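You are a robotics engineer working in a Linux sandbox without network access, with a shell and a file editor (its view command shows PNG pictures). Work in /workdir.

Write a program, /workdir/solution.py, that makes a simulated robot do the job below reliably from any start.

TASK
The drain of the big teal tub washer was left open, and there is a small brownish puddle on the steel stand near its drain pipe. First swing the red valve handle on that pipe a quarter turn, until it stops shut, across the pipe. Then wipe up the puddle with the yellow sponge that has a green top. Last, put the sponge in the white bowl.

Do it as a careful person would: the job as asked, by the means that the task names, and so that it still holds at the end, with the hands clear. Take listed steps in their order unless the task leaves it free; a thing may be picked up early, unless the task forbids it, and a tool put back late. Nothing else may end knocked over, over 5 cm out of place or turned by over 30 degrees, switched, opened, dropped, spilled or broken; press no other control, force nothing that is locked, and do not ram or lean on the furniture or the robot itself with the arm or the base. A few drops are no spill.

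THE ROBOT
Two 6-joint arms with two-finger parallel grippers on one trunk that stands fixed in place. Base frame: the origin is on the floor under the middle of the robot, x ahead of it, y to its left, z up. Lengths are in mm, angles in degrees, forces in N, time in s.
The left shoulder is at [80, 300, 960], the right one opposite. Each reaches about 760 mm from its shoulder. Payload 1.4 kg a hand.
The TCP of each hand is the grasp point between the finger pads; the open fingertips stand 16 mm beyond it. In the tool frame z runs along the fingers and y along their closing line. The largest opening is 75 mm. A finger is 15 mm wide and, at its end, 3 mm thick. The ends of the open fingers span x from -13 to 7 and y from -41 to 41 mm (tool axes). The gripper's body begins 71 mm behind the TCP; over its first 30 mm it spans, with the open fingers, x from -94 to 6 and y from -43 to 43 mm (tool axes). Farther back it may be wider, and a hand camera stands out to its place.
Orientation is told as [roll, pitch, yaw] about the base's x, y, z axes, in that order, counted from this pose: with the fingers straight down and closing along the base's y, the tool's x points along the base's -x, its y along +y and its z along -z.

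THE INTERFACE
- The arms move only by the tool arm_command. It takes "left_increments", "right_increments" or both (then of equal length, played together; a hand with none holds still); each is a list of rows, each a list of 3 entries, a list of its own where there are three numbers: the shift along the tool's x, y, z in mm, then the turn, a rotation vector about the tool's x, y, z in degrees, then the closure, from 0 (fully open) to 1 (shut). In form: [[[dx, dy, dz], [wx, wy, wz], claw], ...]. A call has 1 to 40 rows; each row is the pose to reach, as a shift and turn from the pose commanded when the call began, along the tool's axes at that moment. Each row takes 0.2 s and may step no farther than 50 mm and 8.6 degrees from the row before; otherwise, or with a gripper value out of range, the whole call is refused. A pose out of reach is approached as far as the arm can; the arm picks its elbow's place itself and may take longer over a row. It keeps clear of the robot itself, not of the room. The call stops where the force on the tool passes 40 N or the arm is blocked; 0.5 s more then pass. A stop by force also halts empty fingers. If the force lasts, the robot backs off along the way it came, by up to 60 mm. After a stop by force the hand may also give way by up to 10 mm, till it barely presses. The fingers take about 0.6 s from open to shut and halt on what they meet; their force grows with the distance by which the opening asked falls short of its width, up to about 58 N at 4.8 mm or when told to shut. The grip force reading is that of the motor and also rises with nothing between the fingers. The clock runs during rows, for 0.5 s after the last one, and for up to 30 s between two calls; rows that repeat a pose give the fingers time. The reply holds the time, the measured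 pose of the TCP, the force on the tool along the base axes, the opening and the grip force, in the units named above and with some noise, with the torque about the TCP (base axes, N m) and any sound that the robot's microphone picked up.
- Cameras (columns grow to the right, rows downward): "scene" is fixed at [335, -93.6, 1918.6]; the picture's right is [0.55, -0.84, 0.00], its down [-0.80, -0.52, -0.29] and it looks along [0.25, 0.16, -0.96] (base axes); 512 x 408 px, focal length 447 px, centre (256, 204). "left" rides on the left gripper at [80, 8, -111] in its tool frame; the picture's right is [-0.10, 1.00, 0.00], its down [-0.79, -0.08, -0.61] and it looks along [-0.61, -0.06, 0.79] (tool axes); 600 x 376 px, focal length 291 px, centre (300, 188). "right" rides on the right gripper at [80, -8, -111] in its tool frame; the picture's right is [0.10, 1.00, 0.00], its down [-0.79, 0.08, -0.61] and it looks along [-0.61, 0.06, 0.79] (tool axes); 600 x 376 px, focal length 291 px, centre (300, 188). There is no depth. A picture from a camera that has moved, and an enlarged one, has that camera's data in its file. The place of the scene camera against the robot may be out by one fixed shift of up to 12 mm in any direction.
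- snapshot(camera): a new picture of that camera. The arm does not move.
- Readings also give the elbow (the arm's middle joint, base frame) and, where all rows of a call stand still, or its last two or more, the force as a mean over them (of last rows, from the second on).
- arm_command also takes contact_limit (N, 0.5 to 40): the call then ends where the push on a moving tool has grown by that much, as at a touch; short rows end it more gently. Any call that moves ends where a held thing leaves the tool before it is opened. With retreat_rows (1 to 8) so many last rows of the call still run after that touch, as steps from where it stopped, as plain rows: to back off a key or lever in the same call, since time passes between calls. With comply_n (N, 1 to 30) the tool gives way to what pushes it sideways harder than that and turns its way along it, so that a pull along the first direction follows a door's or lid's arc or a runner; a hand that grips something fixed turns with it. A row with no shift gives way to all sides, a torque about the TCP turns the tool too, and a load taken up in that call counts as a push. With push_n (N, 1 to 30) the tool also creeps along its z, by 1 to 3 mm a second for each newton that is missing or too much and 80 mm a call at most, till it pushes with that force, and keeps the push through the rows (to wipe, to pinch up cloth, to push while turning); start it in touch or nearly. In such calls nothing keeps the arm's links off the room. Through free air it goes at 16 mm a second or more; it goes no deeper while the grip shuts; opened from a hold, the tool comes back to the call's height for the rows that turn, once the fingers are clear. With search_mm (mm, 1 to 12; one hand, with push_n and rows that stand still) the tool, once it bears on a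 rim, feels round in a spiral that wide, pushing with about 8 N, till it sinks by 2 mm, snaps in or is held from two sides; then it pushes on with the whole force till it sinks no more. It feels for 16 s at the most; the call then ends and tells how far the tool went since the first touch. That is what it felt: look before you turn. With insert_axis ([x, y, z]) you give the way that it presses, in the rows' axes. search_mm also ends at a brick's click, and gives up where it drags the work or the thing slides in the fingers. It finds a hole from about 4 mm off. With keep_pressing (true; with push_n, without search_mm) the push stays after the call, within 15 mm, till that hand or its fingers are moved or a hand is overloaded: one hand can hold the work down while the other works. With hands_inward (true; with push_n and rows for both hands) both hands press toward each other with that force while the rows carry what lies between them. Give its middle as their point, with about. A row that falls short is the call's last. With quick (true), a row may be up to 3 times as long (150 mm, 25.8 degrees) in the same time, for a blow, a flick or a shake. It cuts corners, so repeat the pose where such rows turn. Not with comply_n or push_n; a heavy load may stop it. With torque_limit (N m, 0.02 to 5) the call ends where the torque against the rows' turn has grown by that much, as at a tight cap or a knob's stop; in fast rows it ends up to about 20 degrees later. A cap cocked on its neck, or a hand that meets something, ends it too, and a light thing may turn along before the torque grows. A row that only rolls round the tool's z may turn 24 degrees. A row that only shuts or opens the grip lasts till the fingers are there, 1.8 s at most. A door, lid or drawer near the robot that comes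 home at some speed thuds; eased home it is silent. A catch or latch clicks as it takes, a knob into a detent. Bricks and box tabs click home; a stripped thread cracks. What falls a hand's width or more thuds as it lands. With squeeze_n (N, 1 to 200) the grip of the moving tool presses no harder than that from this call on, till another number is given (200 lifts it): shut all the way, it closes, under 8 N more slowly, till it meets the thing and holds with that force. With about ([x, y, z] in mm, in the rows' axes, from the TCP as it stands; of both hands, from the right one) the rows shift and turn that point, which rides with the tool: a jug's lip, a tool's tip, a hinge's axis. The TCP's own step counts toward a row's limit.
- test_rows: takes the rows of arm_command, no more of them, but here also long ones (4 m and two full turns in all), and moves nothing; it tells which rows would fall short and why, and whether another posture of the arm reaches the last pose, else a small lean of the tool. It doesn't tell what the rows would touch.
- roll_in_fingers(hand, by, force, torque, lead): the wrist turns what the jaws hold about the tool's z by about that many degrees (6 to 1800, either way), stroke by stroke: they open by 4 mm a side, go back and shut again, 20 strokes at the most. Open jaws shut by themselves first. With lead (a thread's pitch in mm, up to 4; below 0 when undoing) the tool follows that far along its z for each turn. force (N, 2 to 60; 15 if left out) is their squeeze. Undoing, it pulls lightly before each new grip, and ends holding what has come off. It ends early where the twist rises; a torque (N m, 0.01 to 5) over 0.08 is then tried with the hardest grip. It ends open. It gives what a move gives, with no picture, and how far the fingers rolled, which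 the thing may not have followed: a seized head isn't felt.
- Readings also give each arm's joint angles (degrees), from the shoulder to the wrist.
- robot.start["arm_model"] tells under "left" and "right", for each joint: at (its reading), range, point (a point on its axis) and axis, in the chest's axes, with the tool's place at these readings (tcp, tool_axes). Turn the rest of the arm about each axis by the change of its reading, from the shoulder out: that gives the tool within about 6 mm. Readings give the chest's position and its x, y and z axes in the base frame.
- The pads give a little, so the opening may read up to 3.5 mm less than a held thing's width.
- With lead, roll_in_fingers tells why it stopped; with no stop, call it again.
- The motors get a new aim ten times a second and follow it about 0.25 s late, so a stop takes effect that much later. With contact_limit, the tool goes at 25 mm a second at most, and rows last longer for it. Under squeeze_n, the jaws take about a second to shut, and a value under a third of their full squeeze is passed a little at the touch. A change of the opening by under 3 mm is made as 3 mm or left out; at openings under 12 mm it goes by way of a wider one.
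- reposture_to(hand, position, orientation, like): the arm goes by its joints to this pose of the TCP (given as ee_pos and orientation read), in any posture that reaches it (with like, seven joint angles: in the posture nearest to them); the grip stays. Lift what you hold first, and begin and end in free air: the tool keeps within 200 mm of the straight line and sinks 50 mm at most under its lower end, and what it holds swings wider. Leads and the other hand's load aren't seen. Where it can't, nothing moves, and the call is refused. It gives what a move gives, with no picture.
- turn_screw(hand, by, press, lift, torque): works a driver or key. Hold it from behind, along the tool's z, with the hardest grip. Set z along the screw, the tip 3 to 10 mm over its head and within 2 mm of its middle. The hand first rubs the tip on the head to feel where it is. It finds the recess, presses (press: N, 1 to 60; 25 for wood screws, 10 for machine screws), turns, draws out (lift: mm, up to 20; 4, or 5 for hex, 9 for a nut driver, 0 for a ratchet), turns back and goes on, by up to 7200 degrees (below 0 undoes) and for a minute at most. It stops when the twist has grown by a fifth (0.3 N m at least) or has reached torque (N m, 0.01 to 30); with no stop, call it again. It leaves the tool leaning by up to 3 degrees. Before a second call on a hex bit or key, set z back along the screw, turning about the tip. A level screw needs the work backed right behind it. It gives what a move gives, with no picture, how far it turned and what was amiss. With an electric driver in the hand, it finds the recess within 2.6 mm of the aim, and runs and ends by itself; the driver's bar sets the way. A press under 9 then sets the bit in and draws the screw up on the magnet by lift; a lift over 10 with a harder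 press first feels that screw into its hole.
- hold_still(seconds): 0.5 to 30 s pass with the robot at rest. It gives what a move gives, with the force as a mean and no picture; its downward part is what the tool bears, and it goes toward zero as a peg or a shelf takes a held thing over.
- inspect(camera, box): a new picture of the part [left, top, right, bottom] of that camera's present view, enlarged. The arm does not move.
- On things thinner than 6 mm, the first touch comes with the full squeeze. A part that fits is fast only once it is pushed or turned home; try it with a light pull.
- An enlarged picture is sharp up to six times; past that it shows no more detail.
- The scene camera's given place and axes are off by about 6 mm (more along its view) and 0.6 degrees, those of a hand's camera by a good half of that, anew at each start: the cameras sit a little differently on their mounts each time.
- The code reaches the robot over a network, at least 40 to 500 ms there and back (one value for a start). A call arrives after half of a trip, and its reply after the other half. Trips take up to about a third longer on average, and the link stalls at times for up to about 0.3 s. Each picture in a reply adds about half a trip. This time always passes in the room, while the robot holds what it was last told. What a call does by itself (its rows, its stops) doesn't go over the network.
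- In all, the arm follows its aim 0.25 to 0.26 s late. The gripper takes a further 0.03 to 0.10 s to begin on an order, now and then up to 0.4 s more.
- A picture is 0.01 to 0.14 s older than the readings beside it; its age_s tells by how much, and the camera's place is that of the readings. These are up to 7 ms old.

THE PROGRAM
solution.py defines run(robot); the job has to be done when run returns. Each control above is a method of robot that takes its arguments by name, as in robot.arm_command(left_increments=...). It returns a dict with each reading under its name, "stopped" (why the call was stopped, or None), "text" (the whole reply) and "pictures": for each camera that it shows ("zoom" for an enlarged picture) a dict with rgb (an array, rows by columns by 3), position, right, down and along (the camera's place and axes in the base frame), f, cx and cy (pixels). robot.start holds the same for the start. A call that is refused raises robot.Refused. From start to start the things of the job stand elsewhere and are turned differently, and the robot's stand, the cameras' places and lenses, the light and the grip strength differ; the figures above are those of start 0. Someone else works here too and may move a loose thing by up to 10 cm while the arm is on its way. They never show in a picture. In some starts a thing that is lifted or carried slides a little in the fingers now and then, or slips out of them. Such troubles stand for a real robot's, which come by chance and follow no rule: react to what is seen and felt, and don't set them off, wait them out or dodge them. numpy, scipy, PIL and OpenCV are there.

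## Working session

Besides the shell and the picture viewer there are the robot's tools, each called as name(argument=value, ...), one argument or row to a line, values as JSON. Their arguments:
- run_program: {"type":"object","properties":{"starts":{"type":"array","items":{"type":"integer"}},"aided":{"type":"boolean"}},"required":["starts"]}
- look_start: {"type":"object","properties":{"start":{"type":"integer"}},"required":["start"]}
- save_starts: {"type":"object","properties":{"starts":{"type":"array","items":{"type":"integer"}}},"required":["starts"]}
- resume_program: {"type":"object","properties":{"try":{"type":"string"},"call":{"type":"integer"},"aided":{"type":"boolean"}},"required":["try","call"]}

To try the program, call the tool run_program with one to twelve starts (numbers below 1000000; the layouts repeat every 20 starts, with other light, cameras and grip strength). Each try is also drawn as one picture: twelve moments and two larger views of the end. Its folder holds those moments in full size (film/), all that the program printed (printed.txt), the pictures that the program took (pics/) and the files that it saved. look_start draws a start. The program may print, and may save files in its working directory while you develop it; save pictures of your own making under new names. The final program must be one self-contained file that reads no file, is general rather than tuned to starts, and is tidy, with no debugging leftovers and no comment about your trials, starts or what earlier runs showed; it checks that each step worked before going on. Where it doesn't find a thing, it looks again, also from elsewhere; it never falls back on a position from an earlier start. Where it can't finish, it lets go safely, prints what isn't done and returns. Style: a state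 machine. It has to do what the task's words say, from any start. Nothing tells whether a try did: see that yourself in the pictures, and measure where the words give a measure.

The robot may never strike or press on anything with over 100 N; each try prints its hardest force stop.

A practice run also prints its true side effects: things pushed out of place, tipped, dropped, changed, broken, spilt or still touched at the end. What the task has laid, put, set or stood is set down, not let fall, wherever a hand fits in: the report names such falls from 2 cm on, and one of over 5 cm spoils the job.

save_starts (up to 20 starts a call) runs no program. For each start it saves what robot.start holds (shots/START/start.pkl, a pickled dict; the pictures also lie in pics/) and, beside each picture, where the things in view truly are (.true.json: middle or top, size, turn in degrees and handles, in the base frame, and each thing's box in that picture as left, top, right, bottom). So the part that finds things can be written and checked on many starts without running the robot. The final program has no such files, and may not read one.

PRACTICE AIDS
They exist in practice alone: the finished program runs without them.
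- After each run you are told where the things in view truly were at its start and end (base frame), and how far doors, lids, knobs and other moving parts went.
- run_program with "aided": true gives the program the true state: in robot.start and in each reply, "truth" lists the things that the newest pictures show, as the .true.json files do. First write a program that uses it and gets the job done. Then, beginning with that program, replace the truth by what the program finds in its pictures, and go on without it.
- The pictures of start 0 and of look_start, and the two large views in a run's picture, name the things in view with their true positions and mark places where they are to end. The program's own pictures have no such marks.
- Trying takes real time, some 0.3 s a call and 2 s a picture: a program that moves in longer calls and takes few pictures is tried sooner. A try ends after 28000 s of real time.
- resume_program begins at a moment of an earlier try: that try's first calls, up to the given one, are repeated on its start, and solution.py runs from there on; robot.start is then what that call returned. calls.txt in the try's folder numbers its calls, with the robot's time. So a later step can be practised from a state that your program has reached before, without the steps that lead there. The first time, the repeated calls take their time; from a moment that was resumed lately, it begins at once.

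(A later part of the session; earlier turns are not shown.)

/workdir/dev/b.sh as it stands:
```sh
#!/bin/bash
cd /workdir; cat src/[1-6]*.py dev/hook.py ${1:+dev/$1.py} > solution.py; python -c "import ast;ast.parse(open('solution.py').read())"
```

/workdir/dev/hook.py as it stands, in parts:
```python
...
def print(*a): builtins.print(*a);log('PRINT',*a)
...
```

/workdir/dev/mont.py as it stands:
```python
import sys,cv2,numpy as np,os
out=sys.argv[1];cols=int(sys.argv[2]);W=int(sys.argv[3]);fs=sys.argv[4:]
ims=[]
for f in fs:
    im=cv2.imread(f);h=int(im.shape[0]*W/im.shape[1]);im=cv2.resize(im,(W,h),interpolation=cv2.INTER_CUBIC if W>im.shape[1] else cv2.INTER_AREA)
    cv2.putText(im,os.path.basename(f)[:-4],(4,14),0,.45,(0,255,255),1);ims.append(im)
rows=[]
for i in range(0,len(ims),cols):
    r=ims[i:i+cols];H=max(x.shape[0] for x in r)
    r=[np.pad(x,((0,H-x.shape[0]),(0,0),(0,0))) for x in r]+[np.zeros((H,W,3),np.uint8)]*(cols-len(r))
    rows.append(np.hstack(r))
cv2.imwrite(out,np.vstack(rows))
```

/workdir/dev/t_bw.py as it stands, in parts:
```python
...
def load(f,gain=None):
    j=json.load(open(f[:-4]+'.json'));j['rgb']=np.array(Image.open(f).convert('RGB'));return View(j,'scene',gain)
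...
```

```bash
cd /workdir/runs/046_start11010/pics && python ../../../dev/mont.py /tmp/m.png 3 600 099_left.png 117_zoom.png 120_left.png 121_zoom.png 129_zoom.png 132_left.png 133_zoom.png 141_zoom.png 144_left.png 154_zoom.png 158_left.png 171_zoom.png; cd /workdir; cat dev/hook.py; cat src/3_find.py | sed -n 1,140p
```

```text
# ================================================================ development hook
import builtins,pickle,json,time,re,traceback
np.set_printoptions(suppress=True,linewidth=220,precision=1)
_f=open('log.txt','w');_J=[None];_n=[0]
def log(*a): builtins.print(*a,file=_f,flush=True)
def thing(r,n):
    t=[x for x in r.get('truth',[]) if x['name']==n];return t[0] if t else None
def dump(B,view,tag,room=None,extra=()):
    o=cv2.resize(np.uint8(np.clip(view.rgb[:,:,::-1],0,255)),None,fx=2,fy=2,interpolation=cv2.INTER_CUBIC);cam=B.camera(view)
    def poly(P,c,closed=True): cv2.polylines(o,[np.int32((cam.project(np.array(P,float))+.5)*2*8)],closed,c,1,cv2.LINE_AA,3)
    for col in B.shapes:
        P=B.corners(col)
        if cam.depth(P).min()>20:
            if col=='brown':poly(P,(255,255,0))
            else:
                for h in np.split(P,2):poly(h,(255,255,0))
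    if room is not None and room.bowl_stands and cam.depth(B.place('bowl',56))>90: poly(B.place('bowl',56)+RIM,(255,0,255))
    for P in extra: poly(P,(0,0,255))
    cs,_=cv2.findContours(cv2.resize(view.hidden,None,fx=2,fy=2),cv2.RETR_LIST,cv2.CHAIN_APPROX_SIMPLE);cv2.drawContours(o,cs,-1,(0,160,255),1)
    cv2.imwrite('d%02d_%s.jpg'%(view.n,tag),o)
_pending=[]
def flush():
    while _pending:
        v=_pending.pop(0);J=_J[0];dump(J.belief,v,v.tag,J.room)
        w=View.__new__(View);d=dict(v.__dict__);d['rgb']=np.uint8(np.clip(v.rgb*v.gain,0,255));d['camera']=dict(v.camera.__dict__)
        pickle.dump((d,J.belief.x.copy(),J.room and J.room.heading),open('v%02d.pkl'%v.n,'wb'))
def _wrap(owner,name,after=None,before=None):
    f=owner[name] if isinstance(owner,dict) else getattr(owner,name)
    def g(*a,**k):
        if before:before(*a,**k)
        t=time.process_time();r=f(*a,**k);g.dt=time.process_time()-t
        if after:after(r,*a,**k)
        return r
    if isinstance(owner,dict):owner[name]=g
    else:setattr(owner,name,g)
    return g
_state=['']
def _view(v,*a,**k):
    _n[0]+=1;v.n=_n[0];v.tag=_state[0]+'_'+v.source;_pending.append(v);log('   pic',v.n,v.tag)
_wrap(Arm,'picture',_view);_wrap(Job,'scene',_view)
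_wrap(Job,'__init__',lambda r,self,robot:_J.__setitem__(0,self))
for _s in State:
    if hasattr(Job,_s.name.lower()):
        _wrap(Job,_s.name.lower(),lambda r,self:flush(),lambda self,_s=_s:(_state.__setitem__(0,_s.name.lower()),log('==',_s.name,'t',max(a.reply['t'] for a in self.arms.values()))))
def _obs(r,B,view,*c,**k):
    log('   obs',view.n,c[0],r,getattr(B,'last',None) and np.array(B.last),B[{'red':'valve','brown':'puddle'}.get(c[0],'sponge')],'top %.1f'%B.top);B.last=None
_wrap(Belief,'observe',_obs)
_data=[]
def _sent(r,a,aims,**k):
    _data.append((a.side,_state[0],r,a.aim.copy(),a.read_q.copy(),a.target.copy(),a.lead.copy(),np.zeros(6),np.array(a.push),a.opening,a.grasp is not None))
    if a.reply['stopped'] or not r or re.search('sound|hear|thud|click',a.reply['text']):log('   !!',a.side,a.reply['stopped'],[l for l in a.reply['text'].split('\n') if re.search('reach|sound|hear|thud|click',l)])
    p,R=a.pose;J=_J[0];sp=thing(a.reply,'sponge');v=thing(a.reply,'washer drain valve');s=''
    if sp and 'valve' not in _state[0] and 'corners' in sp:
        c=np.array(sp['corners']);e=[c[1]-c[0],c[2]-c[1]];s='sp %s %.0f top %s'%(np.array(sp['centre']),wrap(bearing(max(e,key=length)),180),sp['top_z'])
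    if v and 'valve' in _state[0]:s='v %.1f'%v['now']+(' pos %.0f'%bearing(J.room.local(p+R@FORK)) if J.room else '')
    log('  ',a.side[0],'t%.0f'%a.reply['t'],p,'h%.0f t%.0f'%(bearing(R[:,2]),np.degrees(np.arccos(-R[2,2]))),'miss',p-forward(a.side,a.goal)[0],'F',np.round(a.reply[a.side+'_wrist_force']),'w%.1f/%.0f'%(a.opening,a.reply[a.side+'_finger_force']),s)
_wrap(Arm,'send',_sent,lambda *a,**k:flush() if _state[0] not in('find_valve','find_sponge','check_valve') else None)
for _p in [k for k in list(globals()) if k.startswith('plan_') and k not in('plan_route','plan_look','plan_aside','plan_lift')]:
    _wrap(globals(),_p,lambda r,*a,_p=_p,**k:log('  ',_p,'%.1fs'%globals()[_p].dt,None if r is None else (r[1].lying.T@r[1].foot,r[0]) if _p=='plan_grasp' else ''))
_sb=spot_bowl
def spot_bowl(B,v,a,l):
    spot_bowl.last=None;r=_sb(B,v,a,l);log('   bowl',v.n,r,'asked',a,spot_bowl.last);return r
_wrap(globals(),'spot_spills',lambda r,B,room,v,n:log('   spills',v.n,[(room.local(p.mean(0))[:2],round(area_of(p))) for p in r]))
_wrap(globals(),'shows_load',lambda r,B,v,l:log('   load',v.n,r))
_wrap(Job,'check_valve',lambda r,self:log('   handle %.1f'%self.room.handle_angle))
def print(*a): builtins.print(*a);log('PRINT',*a)
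_run=run
def run(robot):
    try:_run(robot)
    finally:flush();pickle.dump(_data,open('moves.pkl','wb'))
# ---------------------------------------------------------------- finding the things

def within_reach(points):
    return np.min([radius_of(points, side) for side in SIDES], 0) < 860


def footprint(outline):
    """Middle, length, width and heading of the smallest rectangle round points on a level plane."""
    middle, (a, b), angle = cv2.minAreaRect(np.float32(outline[:, :2]))
    return np.array(middle), max(a, b), min(a, b), angle if a >= b else angle + 90


def spot_valve(belief, view):
    """Pivot, handle heading and pipe heading of a red bar that sits on a pipe, or None."""
    camera, best, best_score = belief.camera(view), None, 0.25
    swings = np.arange(0, 360, 1.0)
    run = np.linspace(-150, -25, 40)
    for outline in view.patches("red", 20):
        flat = camera.at_height(outline, belief.top + HANDLE_HEIGHT)
        middle, long, wide, heading = footprint(flat)
        if not (40 < long < 80 and wide < 30 and within_reach(flat.mean(0))):
            continue
        for handle in (heading, heading + 180):
            pivot = middle - way(handle)[:2] * (HANDLE_REACH - HANDLE_TAIL) / 2
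            pipes = swings[abs(wrap(swings - handle - 45)) < 65]
            score = np.zeros(len(pipes))
            for sign in (1, -1):
                flank = np.c_[run, 0 * run + sign * PIPE_RADIUS, 0 * run]
                lines = flank @ np.swapaxes(turn(2, pipes), 1, 2) + np.r_[pivot, belief.top + PIPE_HEIGHT]
                evidence, shown = view.edge_evidence(camera.project(lines))
                score += (evidence * shown).mean(1) / 2
            # Beyond the valve the pipe ends in the washer's dark plinth.
            pipe = pipes[score.argmax()]
            probes = np.array([[[x, y, z] for y in range(-90, 31, 10)] for x, z in ((75, 60), (-60, 0))], float)
            pixels = camera.project(probes @ turn(2, pipe).T + np.r_[pivot, belief.top])
            shades, shown = view.sample(view.rgb.mean(2), pixels), view.sees(pixels)
            if shown.sum(1).min() < 4:
                continue
            plinth, steel = [np.median(row[seen]) for row, seen in zip(shades, shown)]
            if score.max() > best_score and plinth < 0.64 * steel:
                best, best_score = (pivot, handle, pipe), score.max()
    return best


def spot_sponges(belief, room, view):
    """Middles and headings of the green or yellow patches on the stand that may be the sponge, the largest first."""
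    camera, found = belief.camera(view), []
    for outline in view.patches("green", 60) + view.patches("yellow", 60):
        flat = camera.at_height(outline, belief.top + SPONGE[2])
        middle, long, wide, heading = footprint(flat)
        fits = abs(long - SPONGE[0]) < 35 and wide > 18 and area_of(flat) > 0.6 * long * wide
        if fits and room.on_stand(flat.mean(0)):
            found.append((area_of(flat), *middle, heading))
    return [np.array(entry[1:]) for entry in sorted(found, reverse=True)]


def shows_load(belief, view, load):
    """Whether a hand's picture shows the sides and the foot of the held sponge where the grasp has them."""
    expected = belief.camera(view, in_tool_frame=True).project(load[:, :3])
    for outline in view.patches("yellow", 1500):
        (left, foot), right = outline.min(0) - expected.min(0), outline[:, 0].max() - expected[:, 0].max()
        # The patch may run on into its mirror image in the steel, and on one side into a yellowish background.
        if max(left, -right, min(-left, right), foot * SPONGE[2] / belief.sponge_size[2]) < 38:
            return True
    return False


def spot_spills(belief, room, view, smallest):
    """Outlines (base frame) of the brownish patches on the stand near the pipe, the largest first."""
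    camera, found = belief.camera(view), []
    for outline in view.patches("brown", 6):
        flat = camera.at_height(outline, belief.top)
        x, y, _ = room.local(flat.mean(0))
        near_pipe = room.on_stand(flat.mean(0)) and 25 < abs(y) and np.hypot(x, y) < 330
        if near_pipe and smallest < area_of(flat) < 15000 and view.sees(outline).mean() > 0.5:
            found.append(flat)
    return sorted(found, key=area_of, reverse=True)


def square(middle, half, step):
    """A level grid of places round a middle."""
    x, y = grid(*[np.arange(-half, half + 0.1, step)] * 2)
    return middle + np.c_[x, y, 0 * x]


def rim_scores(camera, view, centres, width, least_shown):
    """How clearly and evenly the bowl's rim, a dark line of about this width, shows round each centre."""
    step = max(1.2, width * camera.focal / length(centres.mean(0) - camera.position))
    grey = cv2.GaussianBlur(np.log(view.rgb[..., 0] + 10), (0, 0), 0.4 * step)
    scores, washed_out = [], np.log(247 / view.gain[0] + 10)
    for part in np.array_split(centres, 1 + len(centres) // 4000):
        pixels, arcs = camera.project(part[:, None] + RIM), (len(part), -1, 5)
        along = np.roll(pixels, -1, 1) - np.roll(pixels, 1, 1)
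        across = along[..., ::-1] * [step, -step] / (length(along)[..., None] + 1e-9)
        before, on, behind = [view.sample(grey, pixels + k * across).reshape(arcs) for k in (-1, 0, 1)]
        contrast = np.maximum(((before + behind) / 2 - on).mean(2), 0) + 0.2 * abs((before - behind).mean(2))
        evidence = contrast / (contrast + 0.015 + np.minimum(before.std(2), behind.std(2)))
        shown = view.sees(pixels).reshape(arcs).all(2) & (on.mean(2) < washed_out)
        weights = shown / np.maximum(shown.sum(1, keepdims=True), 1)
        mean = (weights * evidence).sum(1)
        spread = np.sqrt((weights * (evidence - mean[:, None]) ** 2).sum(1))
        scores.append((mean - spread) * np.minimum(1, shown.mean(1) / least_shown))
    return np.concatenate(scores)


def bowl_candidates(belief, room, view, count=3):
    """The places on the stand that look most like the bowl."""
    centres = square(room.world([100, 250, BOWL_HEIGHT]), 520, 4.0)
    centres = centres[room.on_stand(centres, 25) & within_reach(centres)]
    scores = rim_scores(belief.camera(view), view, centres, 5, 0.7)
    for _ in range(count):
        best = centres[scores.argmax()]
        yield best
        scores[length(centres - best) < 60] = -1


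def spot_bowl(belief, view, around, least_shown):
    """Middle of the rim of a white bowl close to a place, or None; about this share of the rim has to show."""
    camera = belief.camera(view)
    for half, step, width in ((30, 2.0, 3), (6, 0.8, 2.5)):
        centres = square(around, half, step)
        scores = rim_scores(camera, view, centres, width, least_shown)
        around = centres[scores.argmax()]
    pixels = camera.project(around + 0.85 * RIM - 8 * UP)
    shown = view.sees(pixels)
    if not shown.any():
        return None
    wall = np.percentile(view.sample(view.rgb, pixels)[shown], 75, axis=0)
    is_white = np.ptp(wall) < 0.25 * wall.max() and wall.mean() > 0.45 * np.median(view.rgb[view.hidden == 0])
    spot_bowl.last = (round(float(scores.max()), 2), wall, np.median(view.rgb[view.hidden == 0]), round(shown.mean(), 2))  # DEV
    return around if scores.max() > 0.36 and is_white else None


# ---------------------------------------------------------------- what the arms must keep clear of

def box_distance(points, low, high):
    off = np.abs(points - (np.add(low, high) / 2)) - np.subtract(high, low) / 2
    return length(np.maximum(off, 0)) + np.minimum(off.max(-1), 0)
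```

View /tmp/m.png

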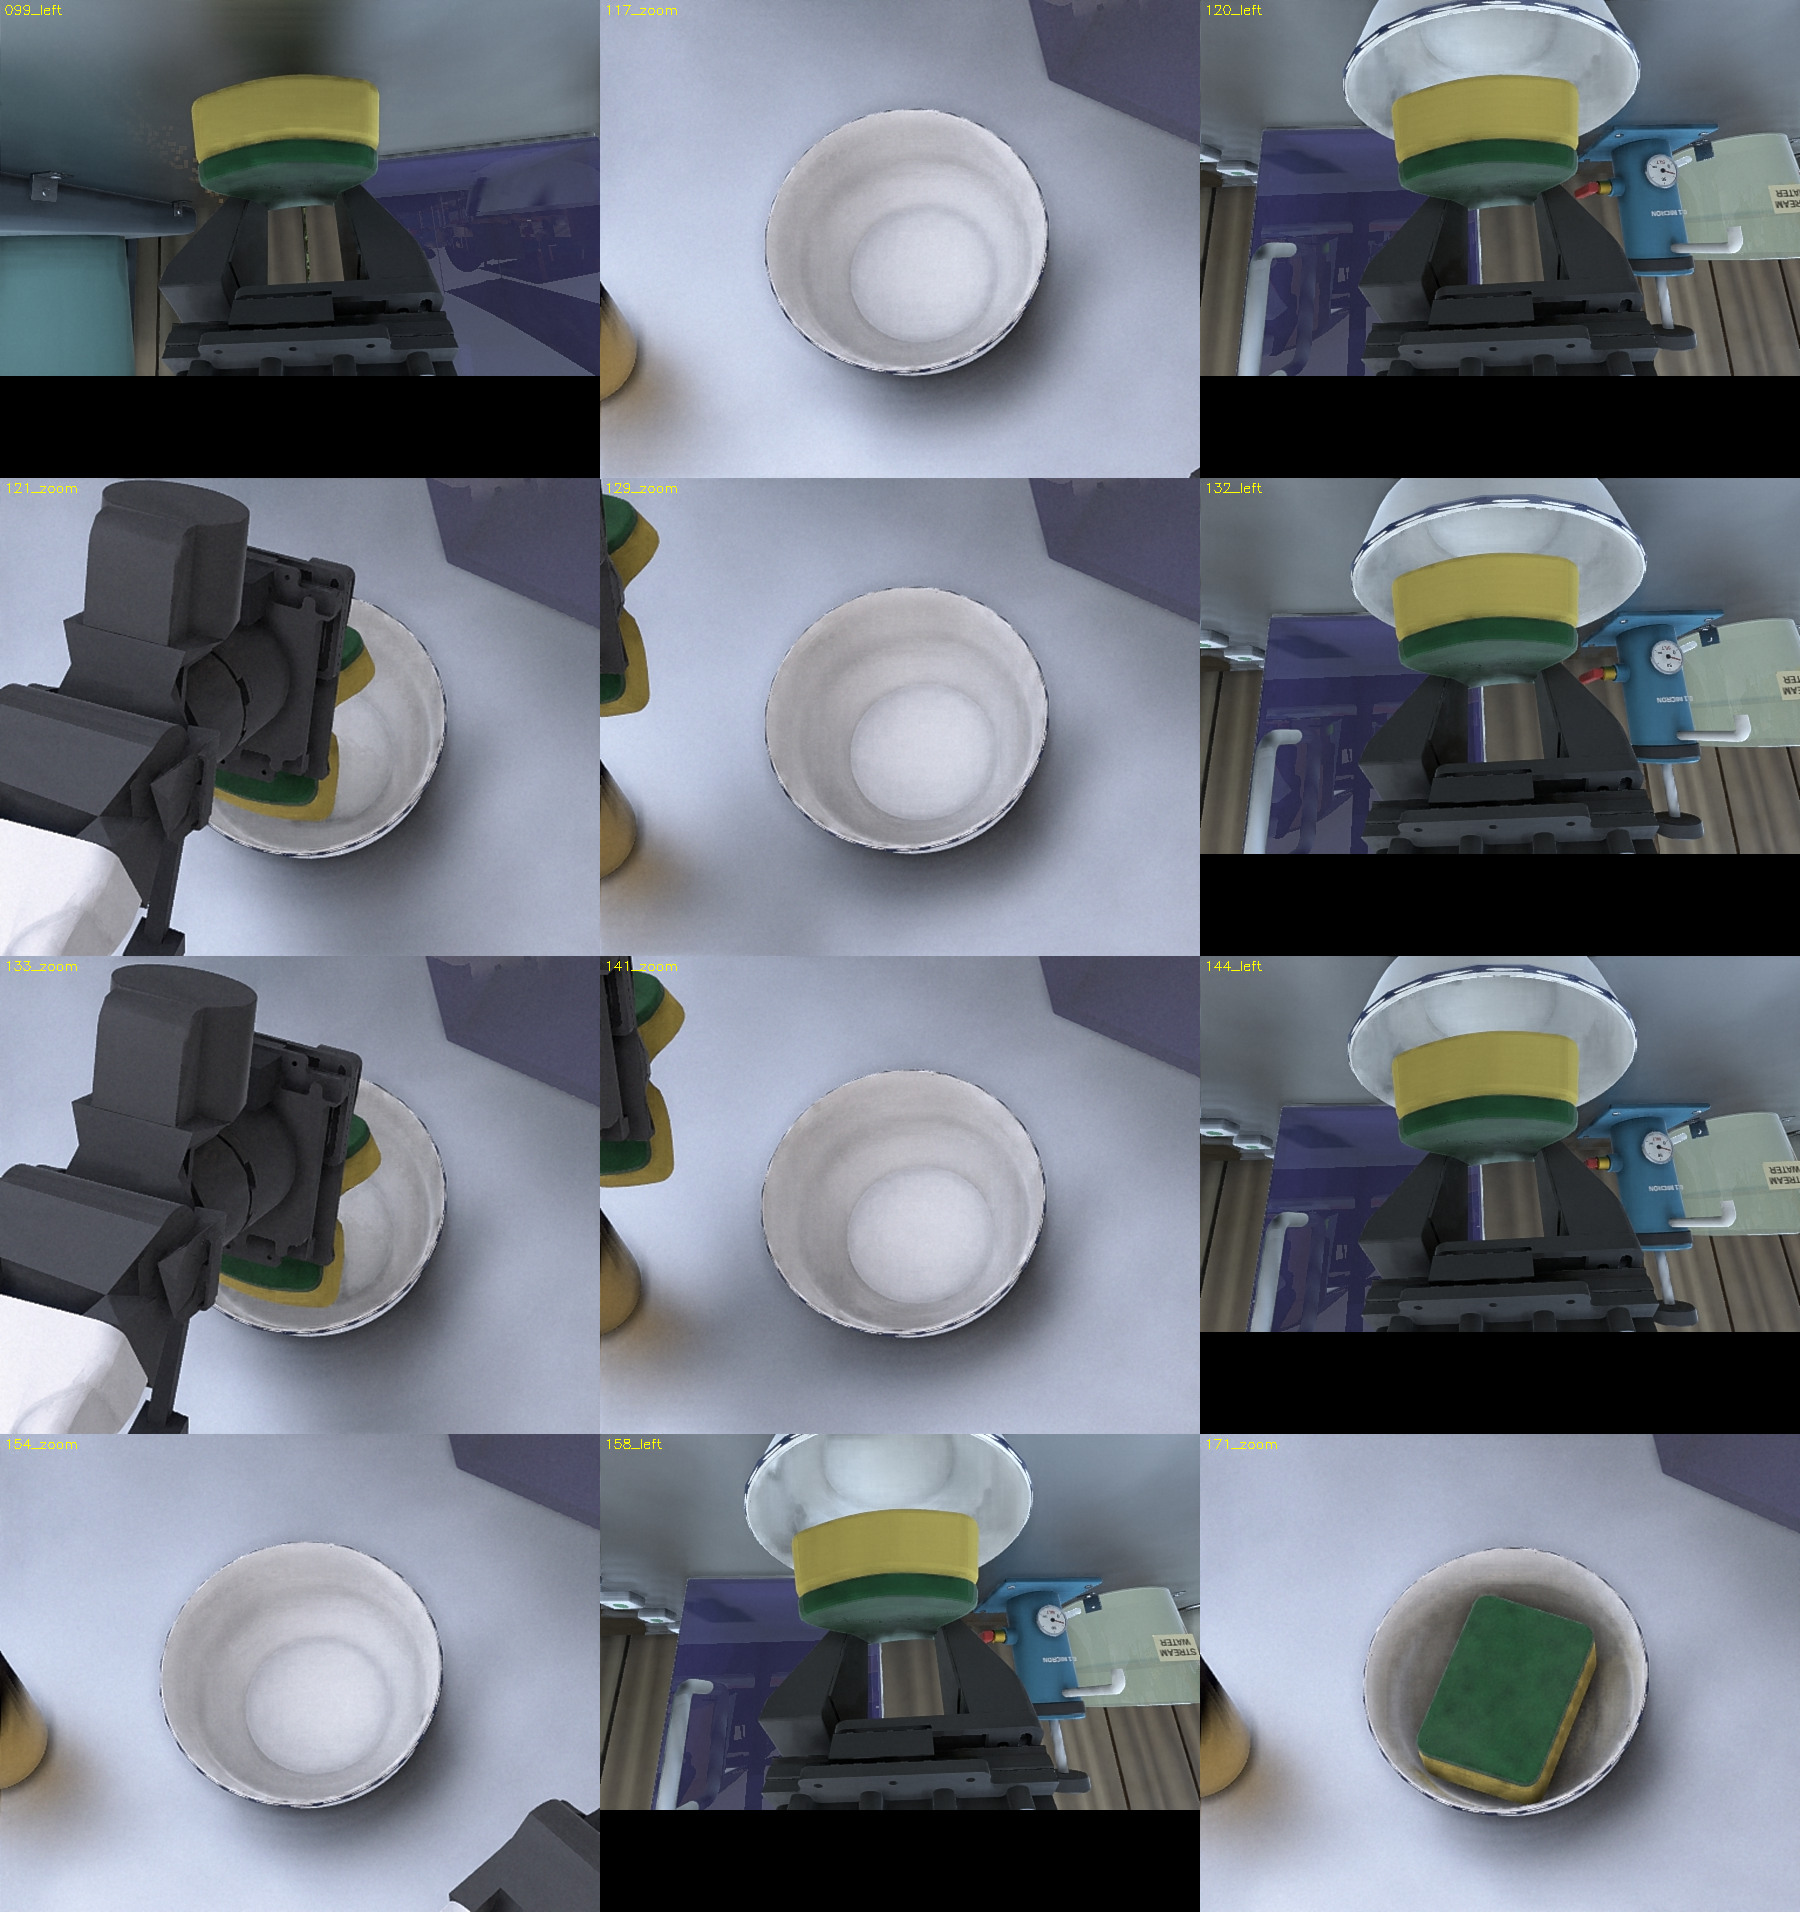

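```bash
cd /workdir && dev/b.sh && wc -l solution.py
```

```text
1692 solution.py
```

run_program(
  starts=[11010],
  aided=true,
)

```text
start 11010: the program ran to its end; ended at 202 s after 118 calls; force stops 0; side effects: none; picture: runs/047_start11010/film.png
truly, at the start (base frame, mm): washer drain valve middle [623.0, -130.0, 919.0], turned to 90.0 degrees (shut 0.0, open 90.0); sponge middle [648.0, 167.0, 878.0]; enamel bowl middle [655.0, 406.0, 890.0], turned -29.0 degrees; steel beaker middle [540.0, 550.0, 912.0], turned -180.0 degrees; blue flannel middle [583.0, -622.0, 865.0], its own corners [[483.0, -518.0, 865.0], [477.0, -715.0, 865.0], [676.0, -722.0, 865.0], [681.0, -525.0, 865.0]], 100% lying open; steriliser door middle [784.0, 295.0, 987.0], turned to 0.0 degrees (shut 0.0, open 105.0); steel beaker middle [540.0, 680.0, 912.0], turned -90.0 degrees; washing tablet middle [780.0, 100.0, 869.0], turned -90.0 degrees
truly, at the end (base frame, mm): washer drain valve middle [610.0, -143.0, 919.0], turned to -0.0 degrees (shut 0.0, open 90.0); sponge middle [636.0, 403.0, 894.0]; enamel bowl middle [639.0, 404.0, 890.0], turned -28.0 degrees; steel beaker middle [540.0, 550.0, 912.0], turned -180.0 degrees; steel beaker middle [540.0, 680.0, 912.0], turned -90.0 degrees; blue flannel middle [583.0, -622.0, 865.0], its own corners [[483.0, -518.0, 865.0], [477.0, -715.0, 865.0], [676.0, -722.0, 865.0], [681.0, -525.0, 865.0]], 100% lying open
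truly, parts that move: washer drain valve turns from 0 (shut) to 90 (open) degrees: 90 at the start, 0 to 90 on the way, -0 at the end; steriliser door turns from 0 (shut) to 105 (open) degrees: 0 at the start, 0 to 0 on the way, 0 at the end; washer lid turns from 0 (shut) to 92 (open) degrees: -0 at the start, -0 to -0 on the way, -0 at the end; washer crank turns from 0 (shut) to 360 (open) degrees: 0 at the start, 0 to 0 on the way, 0 at the end; steriliser key slides from 0 (shut) to 3 (open) mm: -0 at the start, -0 to -0 on the way, -0 at the end; backflush valve turns from 0 (shut) to 90 (open) degrees: -0 at the start, -0 to -0 on the way, -0 at the end; filter pump slides from 0 (shut) to 60 (open) mm: -0 at the start, -0 to -0 on the way, -0 at the end
The sponge has caught on the bowl's rim.
All done.
```

```bash
cd /workdir; grep -n '==' runs/047_start11010/log.txt | tail -12; awk '/== wipe/{p=1} p' runs/047_start11010/log.txt | cut -c1-230
```

```text
36:== SHUT_VALVE t 31.3
59:== CHECK_VALVE t 68.6
65:== FIND_PUDDLE t 74.6
72:== FIND_SPONGE t 79.1
105:== GRASP_SPONGE t 103.0
119:== WIPE t 120.0
129:== CHECK_STAND t 145.5
133:== FIND_BOWL t 147.9
139:== PUT_IN_BOWL t 152.3
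150:== FIND_BOWL t 166.6
156:== PUT_IN_BOWL t 171.2
171:== CHECK_BOWL t 196.5
```

```bash
cd /workdir && sed -n '105,190p' runs/047_start11010/log.txt | cut -c1-230; sed -n 140,260p src/3_find.py
```

```text
== GRASP_SPONGE t 103.0
   plan_grasp 0.0s (array([  0. ,   0. , -21.1]), array([-13.5,  53.7,  56.5,  28. ,  -4.1,  -4.5]))
   l t107 [658.9 166.3 925.9] h-7 t42 miss [ 2.9  0.8 -1.3] F [-5. -0. -0.] w75.0/0 sp [648. 167. 878.] -7 top 894.0
   pic 23 grasp_sponge_scene
   bowl 23 [662.7 402.2 915.1] asked [662.3 401.8 915.1] (0.74, array([195.5, 192.7, 188.3], dtype=float32), np.float32(175.41533), np.float64(1.0))
   pic 24 grasp_sponge_left
   obs 24 green True [0.2 1.3] [658.1 165.7 173.2] top 859.1
   plan_grasp 0.0s (array([  0. ,   0. , -21.1]), array([-13.5,  54.3,  55.2,  28.7,  -4.5,  -5. ]))
   l t110 [659.8 168.1 916.8] h-7 t42 miss [ 1.7  2.4 -2.4] F [ 1. -0.  2.] w75.0/0 sp [648. 167. 878.] -7 top 894.0
   l t113 [659.7 167.4 881.2] h-6 t42 miss [1.7 1.7 0.9] F [-7.  2.  2.] w75.0/0 sp [648. 167. 878.] -7 top 894.0
   l t117 [662.1 168.9 880.3] h-6 t43 miss [4.1 3.2 0.1] F [-0.  0.  1.] w36.6/9 sp [650. 170. 879.] -6 top 895.0
   l t119 [659.7 168.6 903.7] h-6 t42 miss [1.6 3.  1.5] F [14. -3.  1.] w33.9/10 sp [647. 171. 899.] -6 top 918.0
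   pic 25 grasp_sponge_left
   load 25 True
== WIPE t 120.0
   plan_wipe 0.0s 
   l t124 [549.9  -0.3 898. ] h-30 t42 miss [ 0.   0.1 -0.2] F [-5.  3.  0.] w33.9/10 sp [543.   2. 895.] -29 top 914.0
   pic 26 wipe_left
   load 26 True
   l t127 [552.3  -1.8 883.1] h-30 t42 miss [ 2.4 -1.4  2.8] F [ 1. -1.  3.] w33.9/9 sp [545.   0. 881.] -29 top 899.0
   l t128 [552.   -1.3 878. ] h-29 t42 miss [ 2.1 -0.9 -2.2] F [-9.  5.  3.] w34.2/10 sp [545.   0. 879.] -29 top 895.0
   l t143 [579.1  46.7 878.6] h-29 t42 miss [ 2.2 -1.5 -1.6] F [11. -5.  2.] w34.1/10 sp [572.  46. 879.] -29 top 895.0
   l t144 [579.   47.3 884.1] h-29 t43 miss [ 2.1 -1.   3.8] F [ 8. -5. -0.] w33.9/10 sp [571.  47. 880.] -29 top 899.0
   l t146 [574.6  48.2 902. ] h-30 t42 miss [-2.3 -0.  -0.2] F [-1. -0. -4.] w33.9/10 sp [566.  50. 898.] -29 top 918.0
== CHECK_STAND t 145.5
   l t148 [606.3 124.2 903.6] h-21 t42 miss [-0.6  1.5  1.3] F [ 1.  0. -3.] w33.9/10 sp [597. 126. 900.] -21 top 919.0
   pic 27 check_stand_scene
   spills 27 []
== FIND_BOWL t 147.9
   l t150 [606.7 123.  958.9] h-21 t42 miss [-0.2  0.3  0.7] F [-0.  0. -2.] w33.9/9 sp [596. 126. 956.] -21 top 975.0
   l t152 [606.7 123.  958.9] h-21 t42 miss [-0.2  0.3  0.7] F [-0. -1. -2.] w33.9/9 sp [596. 126. 956.] -21 top 975.0
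   pic 28 find_bowl_scene
   pic 29 find_bowl_scene
   bowl 29 [662.9 402.1 915.1] asked [662.5 401.3 915.1] (0.74, array([195.1, 192.4, 188.4], dtype=float32), np.float32(177.62222), np.float64(1.0))
== PUT_IN_BOWL t 152.3
   plan_release 1.0s 
   l t159 [662.8 405.2 951. ] h10 t40 miss [-0.4  3.1 -9.7] F [7. 1. 1.] w33.9/9 sp [643. 407. 948.] 11 top 967.0
   pic 30 put_in_bowl_left
   load 30 True
   pic 31 put_in_bowl_scene
   bowl 30 [676.5 404.5 915.1] asked [662.9 402.1 915.1] (0.59, array([172.2, 173.1, 173.3], dtype=float32), np.float32(112.50768), np.float64(0.53))
   bowl 31 [661.7 400.5 915.1] asked [662.9 402.1 915.1] (0.72, array([155., 153., 149.], dtype=float32), np.float32(146.53847), np.float64(0.48))
   l t164 [666.5 401.9 916.6] h10 t41 miss [ 3.3 -0.3 16.3] F [-16.  -3.  -2.] w33.9/9 sp [637. 403. 892.] 13 top 913.0
PRINT The sponge has caught on the bowl's rim.
   l t167 [662.6 399.5 959.7] h9 t41 miss [-0.6 -2.6 -1. ] F [ 2.  1. -2.] w33.9/9 sp [643. 404. 956.] 11 top 975.0
== FIND_BOWL t 166.6
   l t168 [663.7 399.7 963.4] h9 t41 miss [ 0.5 -2.4  2.7] F [8. 2. 1.] w33.9/9 sp [643. 404. 956.] 11 top 975.0
   l t171 [ 625.9  521.6 1018.9] h21 t47 miss [-0.7 -2.9  6.7] F [-5. -3. -3.] w33.9/10 sp [ 606.  524. 1010.] 23 top 1031.0
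   pic 32 find_bowl_scene
   pic 33 find_bowl_scene
   bowl 33 [649.3 400.9 915.1] asked [650.5 401.3 915.1] (0.7, array([183.9, 178.5, 171.4], dtype=float32), np.float32(165.66011), np.float64(1.0))
== PUT_IN_BOWL t 171.2
   plan_release 0.9s 
   l t177 [649.2 398.  958.3] h10 t38 miss [-0.6 -3.  -4.8] F [-3.  1. -1.] w33.9/9 sp [627. 401. 950.] 11 top 970.0
   pic 34 put_in_bowl_left
   load 34 True
   pic 35 put_in_bowl_scene
   bowl 34 [662.1 402.1 915.1] asked [649.3 400.9 915.1] (0.62, array([190.9, 189.4, 184.8], dtype=float32), np.float32(108.273636), np.float64(0.53))
   bowl 35 [648.9 400.5 915.1] asked [649.3 400.9 915.1] (0.76, array([151. , 147.8, 141.7], dtype=float32), np.float32(152.9552), np.float64(0.46))
   l t182 [649.4 398.8 906.8] h10 t37 miss [-0.4 -2.2  8.5] F [-0.  1.  0.] w33.9/10 sp [631. 402. 899.] 14 top 920.0
   l t183 [647.6 398.8 903.4] h10 t36 miss [-2.2 -2.2  5.1] F [-5. -1. -0.] w33.9/10 sp [632. 402. 899.] 14 top 919.0
   l t184 [652.6 400.4 912. ] h10 t37 miss [ 2.7 -0.7 13.7] F [10.  1.  2.] w33.9/9 sp [636. 403. 906.] 11 top 926.0
   l t186 [651.4 400.5 906.4] h10 t37 miss [ 1.5 -0.6  8.1] F [-3. -0. -2.] w74.9/0 sp [636. 403. 894.] 10 top 913.0
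   l t189 [646.4 397.8 982.8] h10 t39 miss [ 2.1 -1.4 11.8] F [7. 1. 3.] w74.9/0 sp [636. 403. 894.] 10 top 913.0
   l t195 [644.3 398.2 983.7] h10 t39 miss [-0.  -1.  12.8] F [4. 1. 2.] w0.0/0 sp [636. 403. 894.] 10 top 913.0
   l t196 [645.4 398.4 979.9] h10 t39 miss [ 1.1 -0.8  8.9] F [7. 1. 1.] w75.0/0 sp [636. 403. 894.] 10 top 913.0
== CHECK_BOWL t 196.5
   l t200 [ 309.3  417.6 1019. ] h25 t45 miss [-1.   0.9 -6.8] F [ 0. -2. -4.] w75.0/0 sp [636. 403. 894.] 10 top 913.0
   pic 36 check_bowl_scene
   pic 37 check_bowl_scene
   bowl 37 [645.7 400.1 915.1] asked [650.5 397.3 915.1] (0.66, array([149.6, 143. , 131.9], dtype=float32), np.float32(170.19456), np.float64(1.0))
   pic 38 check_bowl_scene
PRINT All done.

def drum_distance(points, centre, radius, height):
    side, above = length(points[..., :2] - centre[:2]) - radius, points[..., 2] - height
    return np.hypot(np.maximum(side, 0), np.maximum(above, 0)) + np.minimum(np.maximum(side, above), 0)


def rod_distance(points, start, end, radius):
    line = np.subtract(end, start, dtype=float)
    share = np.clip((points - start) @ line / (line @ line), 0, 1)
    return length(points - start - share[..., None] * line) - radius


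class Room:
    """The work place in its own frame: origin on the stand under the valve, x along the pipe to the tub."""

    FRONT, BACK = -160.0, 410.0
    STAND = ([FRONT, -700, -40], [BACK, 1300, 0])
    # Keep-out zones: the washer's plinth, the cabinet and its handle, the tablets, the pump, the beakers.
    ZONES = [([52, -292, 0], [BACK, 50, 62]), ([168, 322, 0], [BACK, 528, 290]), ([128, 345, 90], [170, 378, 225]),
             ([150, 213, 0], [BACK, 247, 15]), ([150, 590, 0], [BACK, 1000, 340]), ([-106, 644, 0], [-34, 846, 100])]
    TUB = (np.array([217.0, -120.0]), 155.0, 320.0)

    def __init__(self, belief, heading):
        self.belief, self.heading = belief, heading
        self.bowl_stands = self.sponge_lies = False

    @property
    def handle_angle(self):
        """0 with the valve handle along the pipe, SHUT with it across."""
        return wrap(self.belief["valve"][2] - self.heading)

    def local(self, points):
        return (points - self.belief.place("valve")) @ turn(2, self.heading)

    def world(self, points):
        return np.asarray(points, float) @ turn(2, self.heading).T + self.belief.place("valve")

    def on_stand(self, points, margin=0.0):
        """Whether these places lie over the free part of the stand's top."""
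        flat = self.local(points) * [1, 1, 0]
        free = (flat[..., 0] > self.FRONT + margin) & (flat[..., 0] < self.BACK - margin)
        for low, high in self.ZONES:
            free &= box_distance(flat + UP, low, high) > margin
        return free

    def distances(self, points, skip=()):
        """Distance to the nearest obstacle; skip may name the stand, handle, sponge and the bowl's inside."""
        local = self.local(points)
        found = [box_distance(local, *zone) for zone in self.ZONES] + [drum_distance(local, *self.TUB)]
        bend, ends = [-PIPE_LENGTH, 0, PIPE_HEIGHT], ([50, 0, PIPE_HEIGHT], [-PIPE_LENGTH, 0, -200])
        found += [rod_distance(local, bend, end, PIPE_RADIUS) for end in ends]
        found.append(rod_distance(local, [0, 0, PIPE_HEIGHT], [0, 0, HANDLE_HEIGHT - 12], 10))
        if "stand" not in skip:
            found.append(box_distance(local, *self.STAND))
        if "handle" not in skip:
            tip = HANDLE_REACH * way(self.handle_angle)
            found.append(rod_distance(local, HANDLE_HEIGHT * UP, tip + HANDLE_HEIGHT * UP, 7))
        if self.bowl_stands:
            found.append(bowl_distance(points - self.belief.place("bowl"), hollow="inside" in skip))
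        if self.sponge_lies and "sponge" not in skip:
            size = self.belief.sponge_size
            from_middle = (points - self.belief.place("sponge", size[2] / 2)) @ turn(2, self.belief["sponge"][2])
            found.append(box_distance(from_middle, -size / 2, size / 2))
        return np.min(found, 0)

    def gaps(self, side, q, opening, load=None, skip=()):
        """Clearance of each sphere of the arm."""
        centres, radii = arm_spheres(side, q, opening, load)
        return self.distances(centres, skip) - radii


def bowl_distance(points, hollow):
    """Distance to a bowl that stands at the origin."""
    if not hollow:
        radius = np.interp(points[..., 2], [0, BOWL_HEIGHT], [50, BOWL_RIM + 1])
        return drum_distance(points, np.zeros(2), radius, BOWL_HEIGHT)
    section = np.stack([length(points[..., :2]), 0 * points[..., 0], points[..., 2]], -1)
    wall = [[0, 0, 3], [BOWL_FLOOR, 0, 4], [56, 0, 24], [BOWL_RIM - 1, 0, BOWL_HEIGHT - 2]]
    return np.min([rod_distance(section, a, b, 2.5) for a, b in zip(wall, wall[1:])], 0)
```

```bash
cd /workdir && cat > /tmp/mv.py <<'E'
import pickle,sys,numpy as np
np.set_printoptions(suppress=True,linewidth=200,precision=2)
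D=pickle.load(open(sys.argv[1],'rb'))
for d in D[int(sys.argv[2]):]:
    side,st,r,aim,q,tg,lead,_,push,op,g=d
    print(side[0],st[:12].ljust(12),int(r),'aim',aim.round(1),'q-aim',(q-aim),'lead',lead)
E
python /tmp/mv.py runs/047_start11010/moves.pkl -32; tail -32 runs/047_start11010/calls.txt
```

```text
l find_sponge  1 aim [-35.5  26.3  48.6  60.2   1.8 -18.8] q-aim [ 0.24 -1.09  1.06 -0.18  0.18  0.33] lead [-0.2   0.88 -0.48  0.38  0.33 -0.32]
l find_sponge  1 aim [-45.5  31.3  61.9  41.3 -13.2   8.9] q-aim [ 0.39 -1.04  0.32  0.1   0.67 -0.36] lead [-0.2   0.88  0.48 -0.38 -0.33  0.32]
l find_sponge  1 aim [-1.5 37.3 43.7 70.8 18.8  5.4] q-aim [ 0.   -0.9   1.65 -1.29 -0.3   0.33] lead [ 0.2   0.88 -0.48  0.38  0.33 -0.32]
l find_sponge  1 aim [-17.6  44.2  48.2  58.   -9.9  -1.7] q-aim [ 0.05 -1.79  2.   -1.18  0.46  0.36] lead [-0.2   0.88  0.48 -0.38 -0.33 -0.32]
l grasp_sponge 1 aim [-12.2  56.1  41.8  43.3  -1.6  -3.8] q-aim [-0.06  0.02 -0.47  0.52 -0.31  0.34] lead [ 0.2   0.88 -0.48 -0.38  0.33 -0.32]
l grasp_sponge 1 aim [-12.2  56.5  43.5  41.9  -2.7  -4.3] q-aim [ 0.04 -0.62  0.02 -0.31  0.36  0.64] lead [ 0.2   0.88  0.48 -0.38 -0.33 -0.32]
l grasp_sponge 1 aim [-12.2  56.9  51.7  33.3  -2.7  -4.3] q-aim [-0.06 -0.38 -1.27  0.95  0.16  0.34] lead [ 0.2   0.88  0.48 -0.38 -0.33 -0.32]
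l grasp_sponge 1 aim [-12.2  56.9  51.7  33.3  -2.7  -4.3] q-aim [ 0.14 -0.38 -0.77 -0.15  0.16  0.14] lead [ 0.2   0.88  0.48 -0.38 -0.33 -0.32]
l grasp_sponge 1 aim [-12.2  54.7  46.5  38.7  -2.7  -4.3] q-aim [ 0.04  1.33 -0.35  0.27  0.06  0.14] lead [ 0.2  -0.88 -0.48  0.38 -0.33 -0.32]
l wipe         1 aim [-31.   45.2  68.5  28.1   0.6  -0.8] q-aim [ 0.33 -0.92  0.04  0.03  0.13 -0.17] lead [-0.2   0.88  0.48 -0.38  0.33  0.32]
l wipe         1 aim [-31.   46.2  70.9  24.6   0.6  -0.8] q-aim [ 0.33 -0.71 -0.83  0.3   0.13 -0.17] lead [-0.2   0.88  0.48 -0.38  0.33  0.32]
l wipe         1 aim [-31.   47.8  72.   27.3   0.5  -0.8] q-aim [ 0.23 -1.59 -2.27 -1.99 -0.24 -0.09] lead [-0.2   0.88  0.48 -0.38  0.33  0.32]
l wipe         1 aim [-24.2  46.1  71.8  27.4   4.7   4. ] q-aim [-0.2  -0.01 -1.92 -2.47  0.02 -0.37] lead [ 0.2  -0.88  0.48 -0.38  0.33  0.32]
l wipe         1 aim [-24.2  44.5  70.8  24.7   4.9   3.9] q-aim [-0.1   0.57  0.02 -0.49  0.03 -0.35] lead [ 0.2  -0.88  0.48 -0.38  0.33  0.32]
l wipe         1 aim [-24.2  43.4  66.7  29.7   4.9   3.9] q-aim [-0.2   0.64  1.16 -0.3   0.03 -0.35] lead [ 0.2  -0.88 -0.48  0.38  0.33  0.32]
l check_stand  1 aim [-16.2  43.4  66.7  29.7   4.9   3.9] q-aim [ 0.    0.84  0.46  0.2  -0.07 -0.35] lead [ 0.2  -0.88 -0.48  0.38  0.33  0.32]
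l find_bowl    1 aim [-16.2  42.3  55.8  41.7   4.9   3.9] q-aim [-0.1   0.83  0.78 -0.41 -0.07 -0.35] lead [ 0.2  -0.88 -0.48  0.38  0.33  0.32]
l find_bowl    1 aim [-16.2  42.3  55.8  41.7   4.9   3.9] q-aim [-0.1   0.83  0.78 -0.41 -0.07 -0.35] lead [ 0.2  -0.88 -0.48  0.38  0.33  0.32]
l put_in_bowl  1 aim [10.9 60.  26.3 55.8  1.8  0.7] q-aim [ 0.01  2.54 -4.28  2.74  0.07  0.43] lead [ 0.2   0.88 -0.48  0.38 -0.33 -0.32]
l put_in_bowl  1 aim [10.5 58.3 39.7 44.9  2.5  0.7] q-aim [ 0.11 -0.63 -0.   -0.41 -0.39  0.23] lead [-0.2  -0.88  0.48 -0.38  0.33 -0.32]
l put_in_bowl  1 aim [10.5 58.2 26.3 55.8  2.5  0.7] q-aim [ 0.01  1.8  -0.98  0.94 -0.19  0.23] lead [-0.2  -0.88 -0.48  0.38  0.33 -0.32]
l find_bowl    1 aim [10.5 58.2 26.3 55.8  2.5  0.7] q-aim [ 0.01  1.8  -1.58  1.04 -0.19  0.23] lead [-0.2  -0.88 -0.48  0.38  0.33 -0.32]
l find_bowl    1 aim [22.9 53.2 26.3 55.8  2.5  0.7] q-aim [-0.39  0.8  -0.48  0.64 -0.29 -0.07] lead [ 0.2  -0.88 -0.48  0.38  0.33 -0.32]
l put_in_bowl  1 aim [10.6 60.3 23.6 61.1  1.9  1.3] q-aim [-0.19 -0.57  1.07 -0.41 -0.08 -0.11] lead [-0.2   0.88 -0.48  0.38 -0.29  0.32]
l put_in_bowl  1 aim [10.6 57.6 40.3 48.1  1.9  1.3] q-aim [-0.09 -0.77  1.43 -0.61  0.02 -0.11] lead [-0.2  -0.88  0.48 -0.38 -0.29  0.32]
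l put_in_bowl  1 aim [10.6 58.2 40.6 48.9  1.8  1.3] q-aim [-0.09 -0.89  0.56 -0.62 -0.04 -0.12] lead [-0.2  -0.88  0.48 -0.38 -0.29  0.32]
l put_in_bowl  1 aim [10.6 57.6 40.3 48.1  1.9  1.3] q-aim [ 0.01  0.33 -1.67  1.09  0.02 -0.11] lead [-0.2  -0.88  0.48 -0.38 -0.29  0.32]
l put_in_bowl  1 aim [10.6 57.6 40.3 48.1  1.9  1.3] q-aim [ 0.01  0.33 -0.57  0.39 -0.08 -0.11] lead [-0.2  -0.88  0.48 -0.38 -0.29  0.32]
l put_in_bowl  1 aim [10.5 56.6 25.2 61.6  1.8  1.1] q-aim [-0.12  1.86 -3.34  1.55 -0.05  0.06] lead [-0.07 -0.88 -0.48  0.38 -0.04 -0.05]
l put_in_bowl  1 aim [10.5 56.6 25.2 61.6  1.8  1.1] q-aim [-0.02  1.56 -3.14  1.95  0.05  0.06] lead [-0.07 -0.88 -0.48  0.38 -0.04 -0.05]
l put_in_bowl  1 aim [10.5 56.6 25.2 61.6  1.8  1.1] q-aim [-0.02  1.66 -2.44  1.25  0.05  0.06] lead [-0.07 -0.88 -0.48  0.38 -0.04 -0.05]
l check_bowl   1 aim [ 26.3 -29.2 121.4  44.7   2.5   0.7] q-aim [ 0.42  0.69  1.46 -0.99  0.21  0.03] lead [ 0.2  -0.88  0.48 -0.38  0.33 -0.32]
87 150.5 s arm_command
88 152.3 s arm_command
89 152.6 s snapshot
90 153.4 s inspect
91 159.0 s arm_command
92 160.3 s hold_still
93 160.5 s snapshot
94 160.9 s inspect
95 162.1 s reposture_to
96 164.4 s arm_command
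97 166.6 s arm_command
98 168.4 s arm_command
99 171.2 s arm_command
100 171.4 s snapshot
101 172.2 s inspect
102 174.3 s reposture_to
103 177.3 s arm_command
104 178.6 s hold_still
105 178.8 s snapshot
106 179.2 s inspect
107 182.2 s arm_command
108 183.2 s arm_command
109 184.3 s arm_command
110 185.9 s arm_command
111 186.8 s reposture_to
112 189.0 s arm_command
113 194.8 s arm_command
114 196.5 s arm_command
115 199.9 s arm_command
116 200.2 s snapshot
117 201.0 s inspect
118 201.4 s inspect
```

```bash
cd /workdir && sed -n '/def observe_bowl/,/^    def fit_fingers/p' src/2_vision.py | head -60; sed -n '/def update/,/def observe(/p' src/2_vision.py; ls runs | tail -40 | tr '\n' ' '; cat > solution.py <<'E'
import numpy as np
def show(tag,r):
    t={x['name']:x for x in r.get('truth',[])}
    print(tag,r['t'],r['left_ee_pos'],r['left_orientation'],r['left_joint angles'],r['left_wrist_force'],
          t.get('sponge',{}).get('centre'),t.get('enamel bowl',{}).get('centre'))
def run(robot):
    show('start',robot.start); print(robot.start['text'][:900])
    for i in range(5):
        show('hold',robot.hold_still(seconds=0.5))
        s=robot.snapshot(camera='scene'); t={x['name']:x for x in s.get('truth',[])}
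        print('   ',t.get('sponge',{}).get('centre'),t.get('enamel bowl',{}).get('centre'))
E
```

```text
    def observe_bowl(self, view, centre):
        """Take in the middle of the bowl's rim as it was found in a view."""
        pixel = self.camera(view).project(centre)
        noise = 1.5 * view.camera.focal / view.camera.depth(centre)

        def misfit(x):
            middle = np.r_[x[self.part["bowl"]], x[self.part["top"]] + BOWL_HEIGHT]
            return (self.camera(view, x).project(middle) - pixel) / noise
        self.restart("bowl", centre[:2])
        return self.absorb([misfit])

    def fit_fingers(self, views):
039_start9000 039_start9101 039_start9202 039_start9303 039_start9404 039_start9505 039_start9606 039_start9707 039_start9808 039_start9909 040_start7303 040_start9101 040_start9404 040_start9505 041_start3504 041_start5615 041_start7303 041_start9101 041_start9404 041_start9505 042_start10002 042_start10015 042_start5615 042_start7303 042_start9505 043_start5615 044_start7303 045_start10103 045_start10116 046_start11010 046_start11111 046_start11212 046_start11313 046_start11414 046_start11515 046_start11616 046_start11717 046_start11818 046_start11919 047_start11010 
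```

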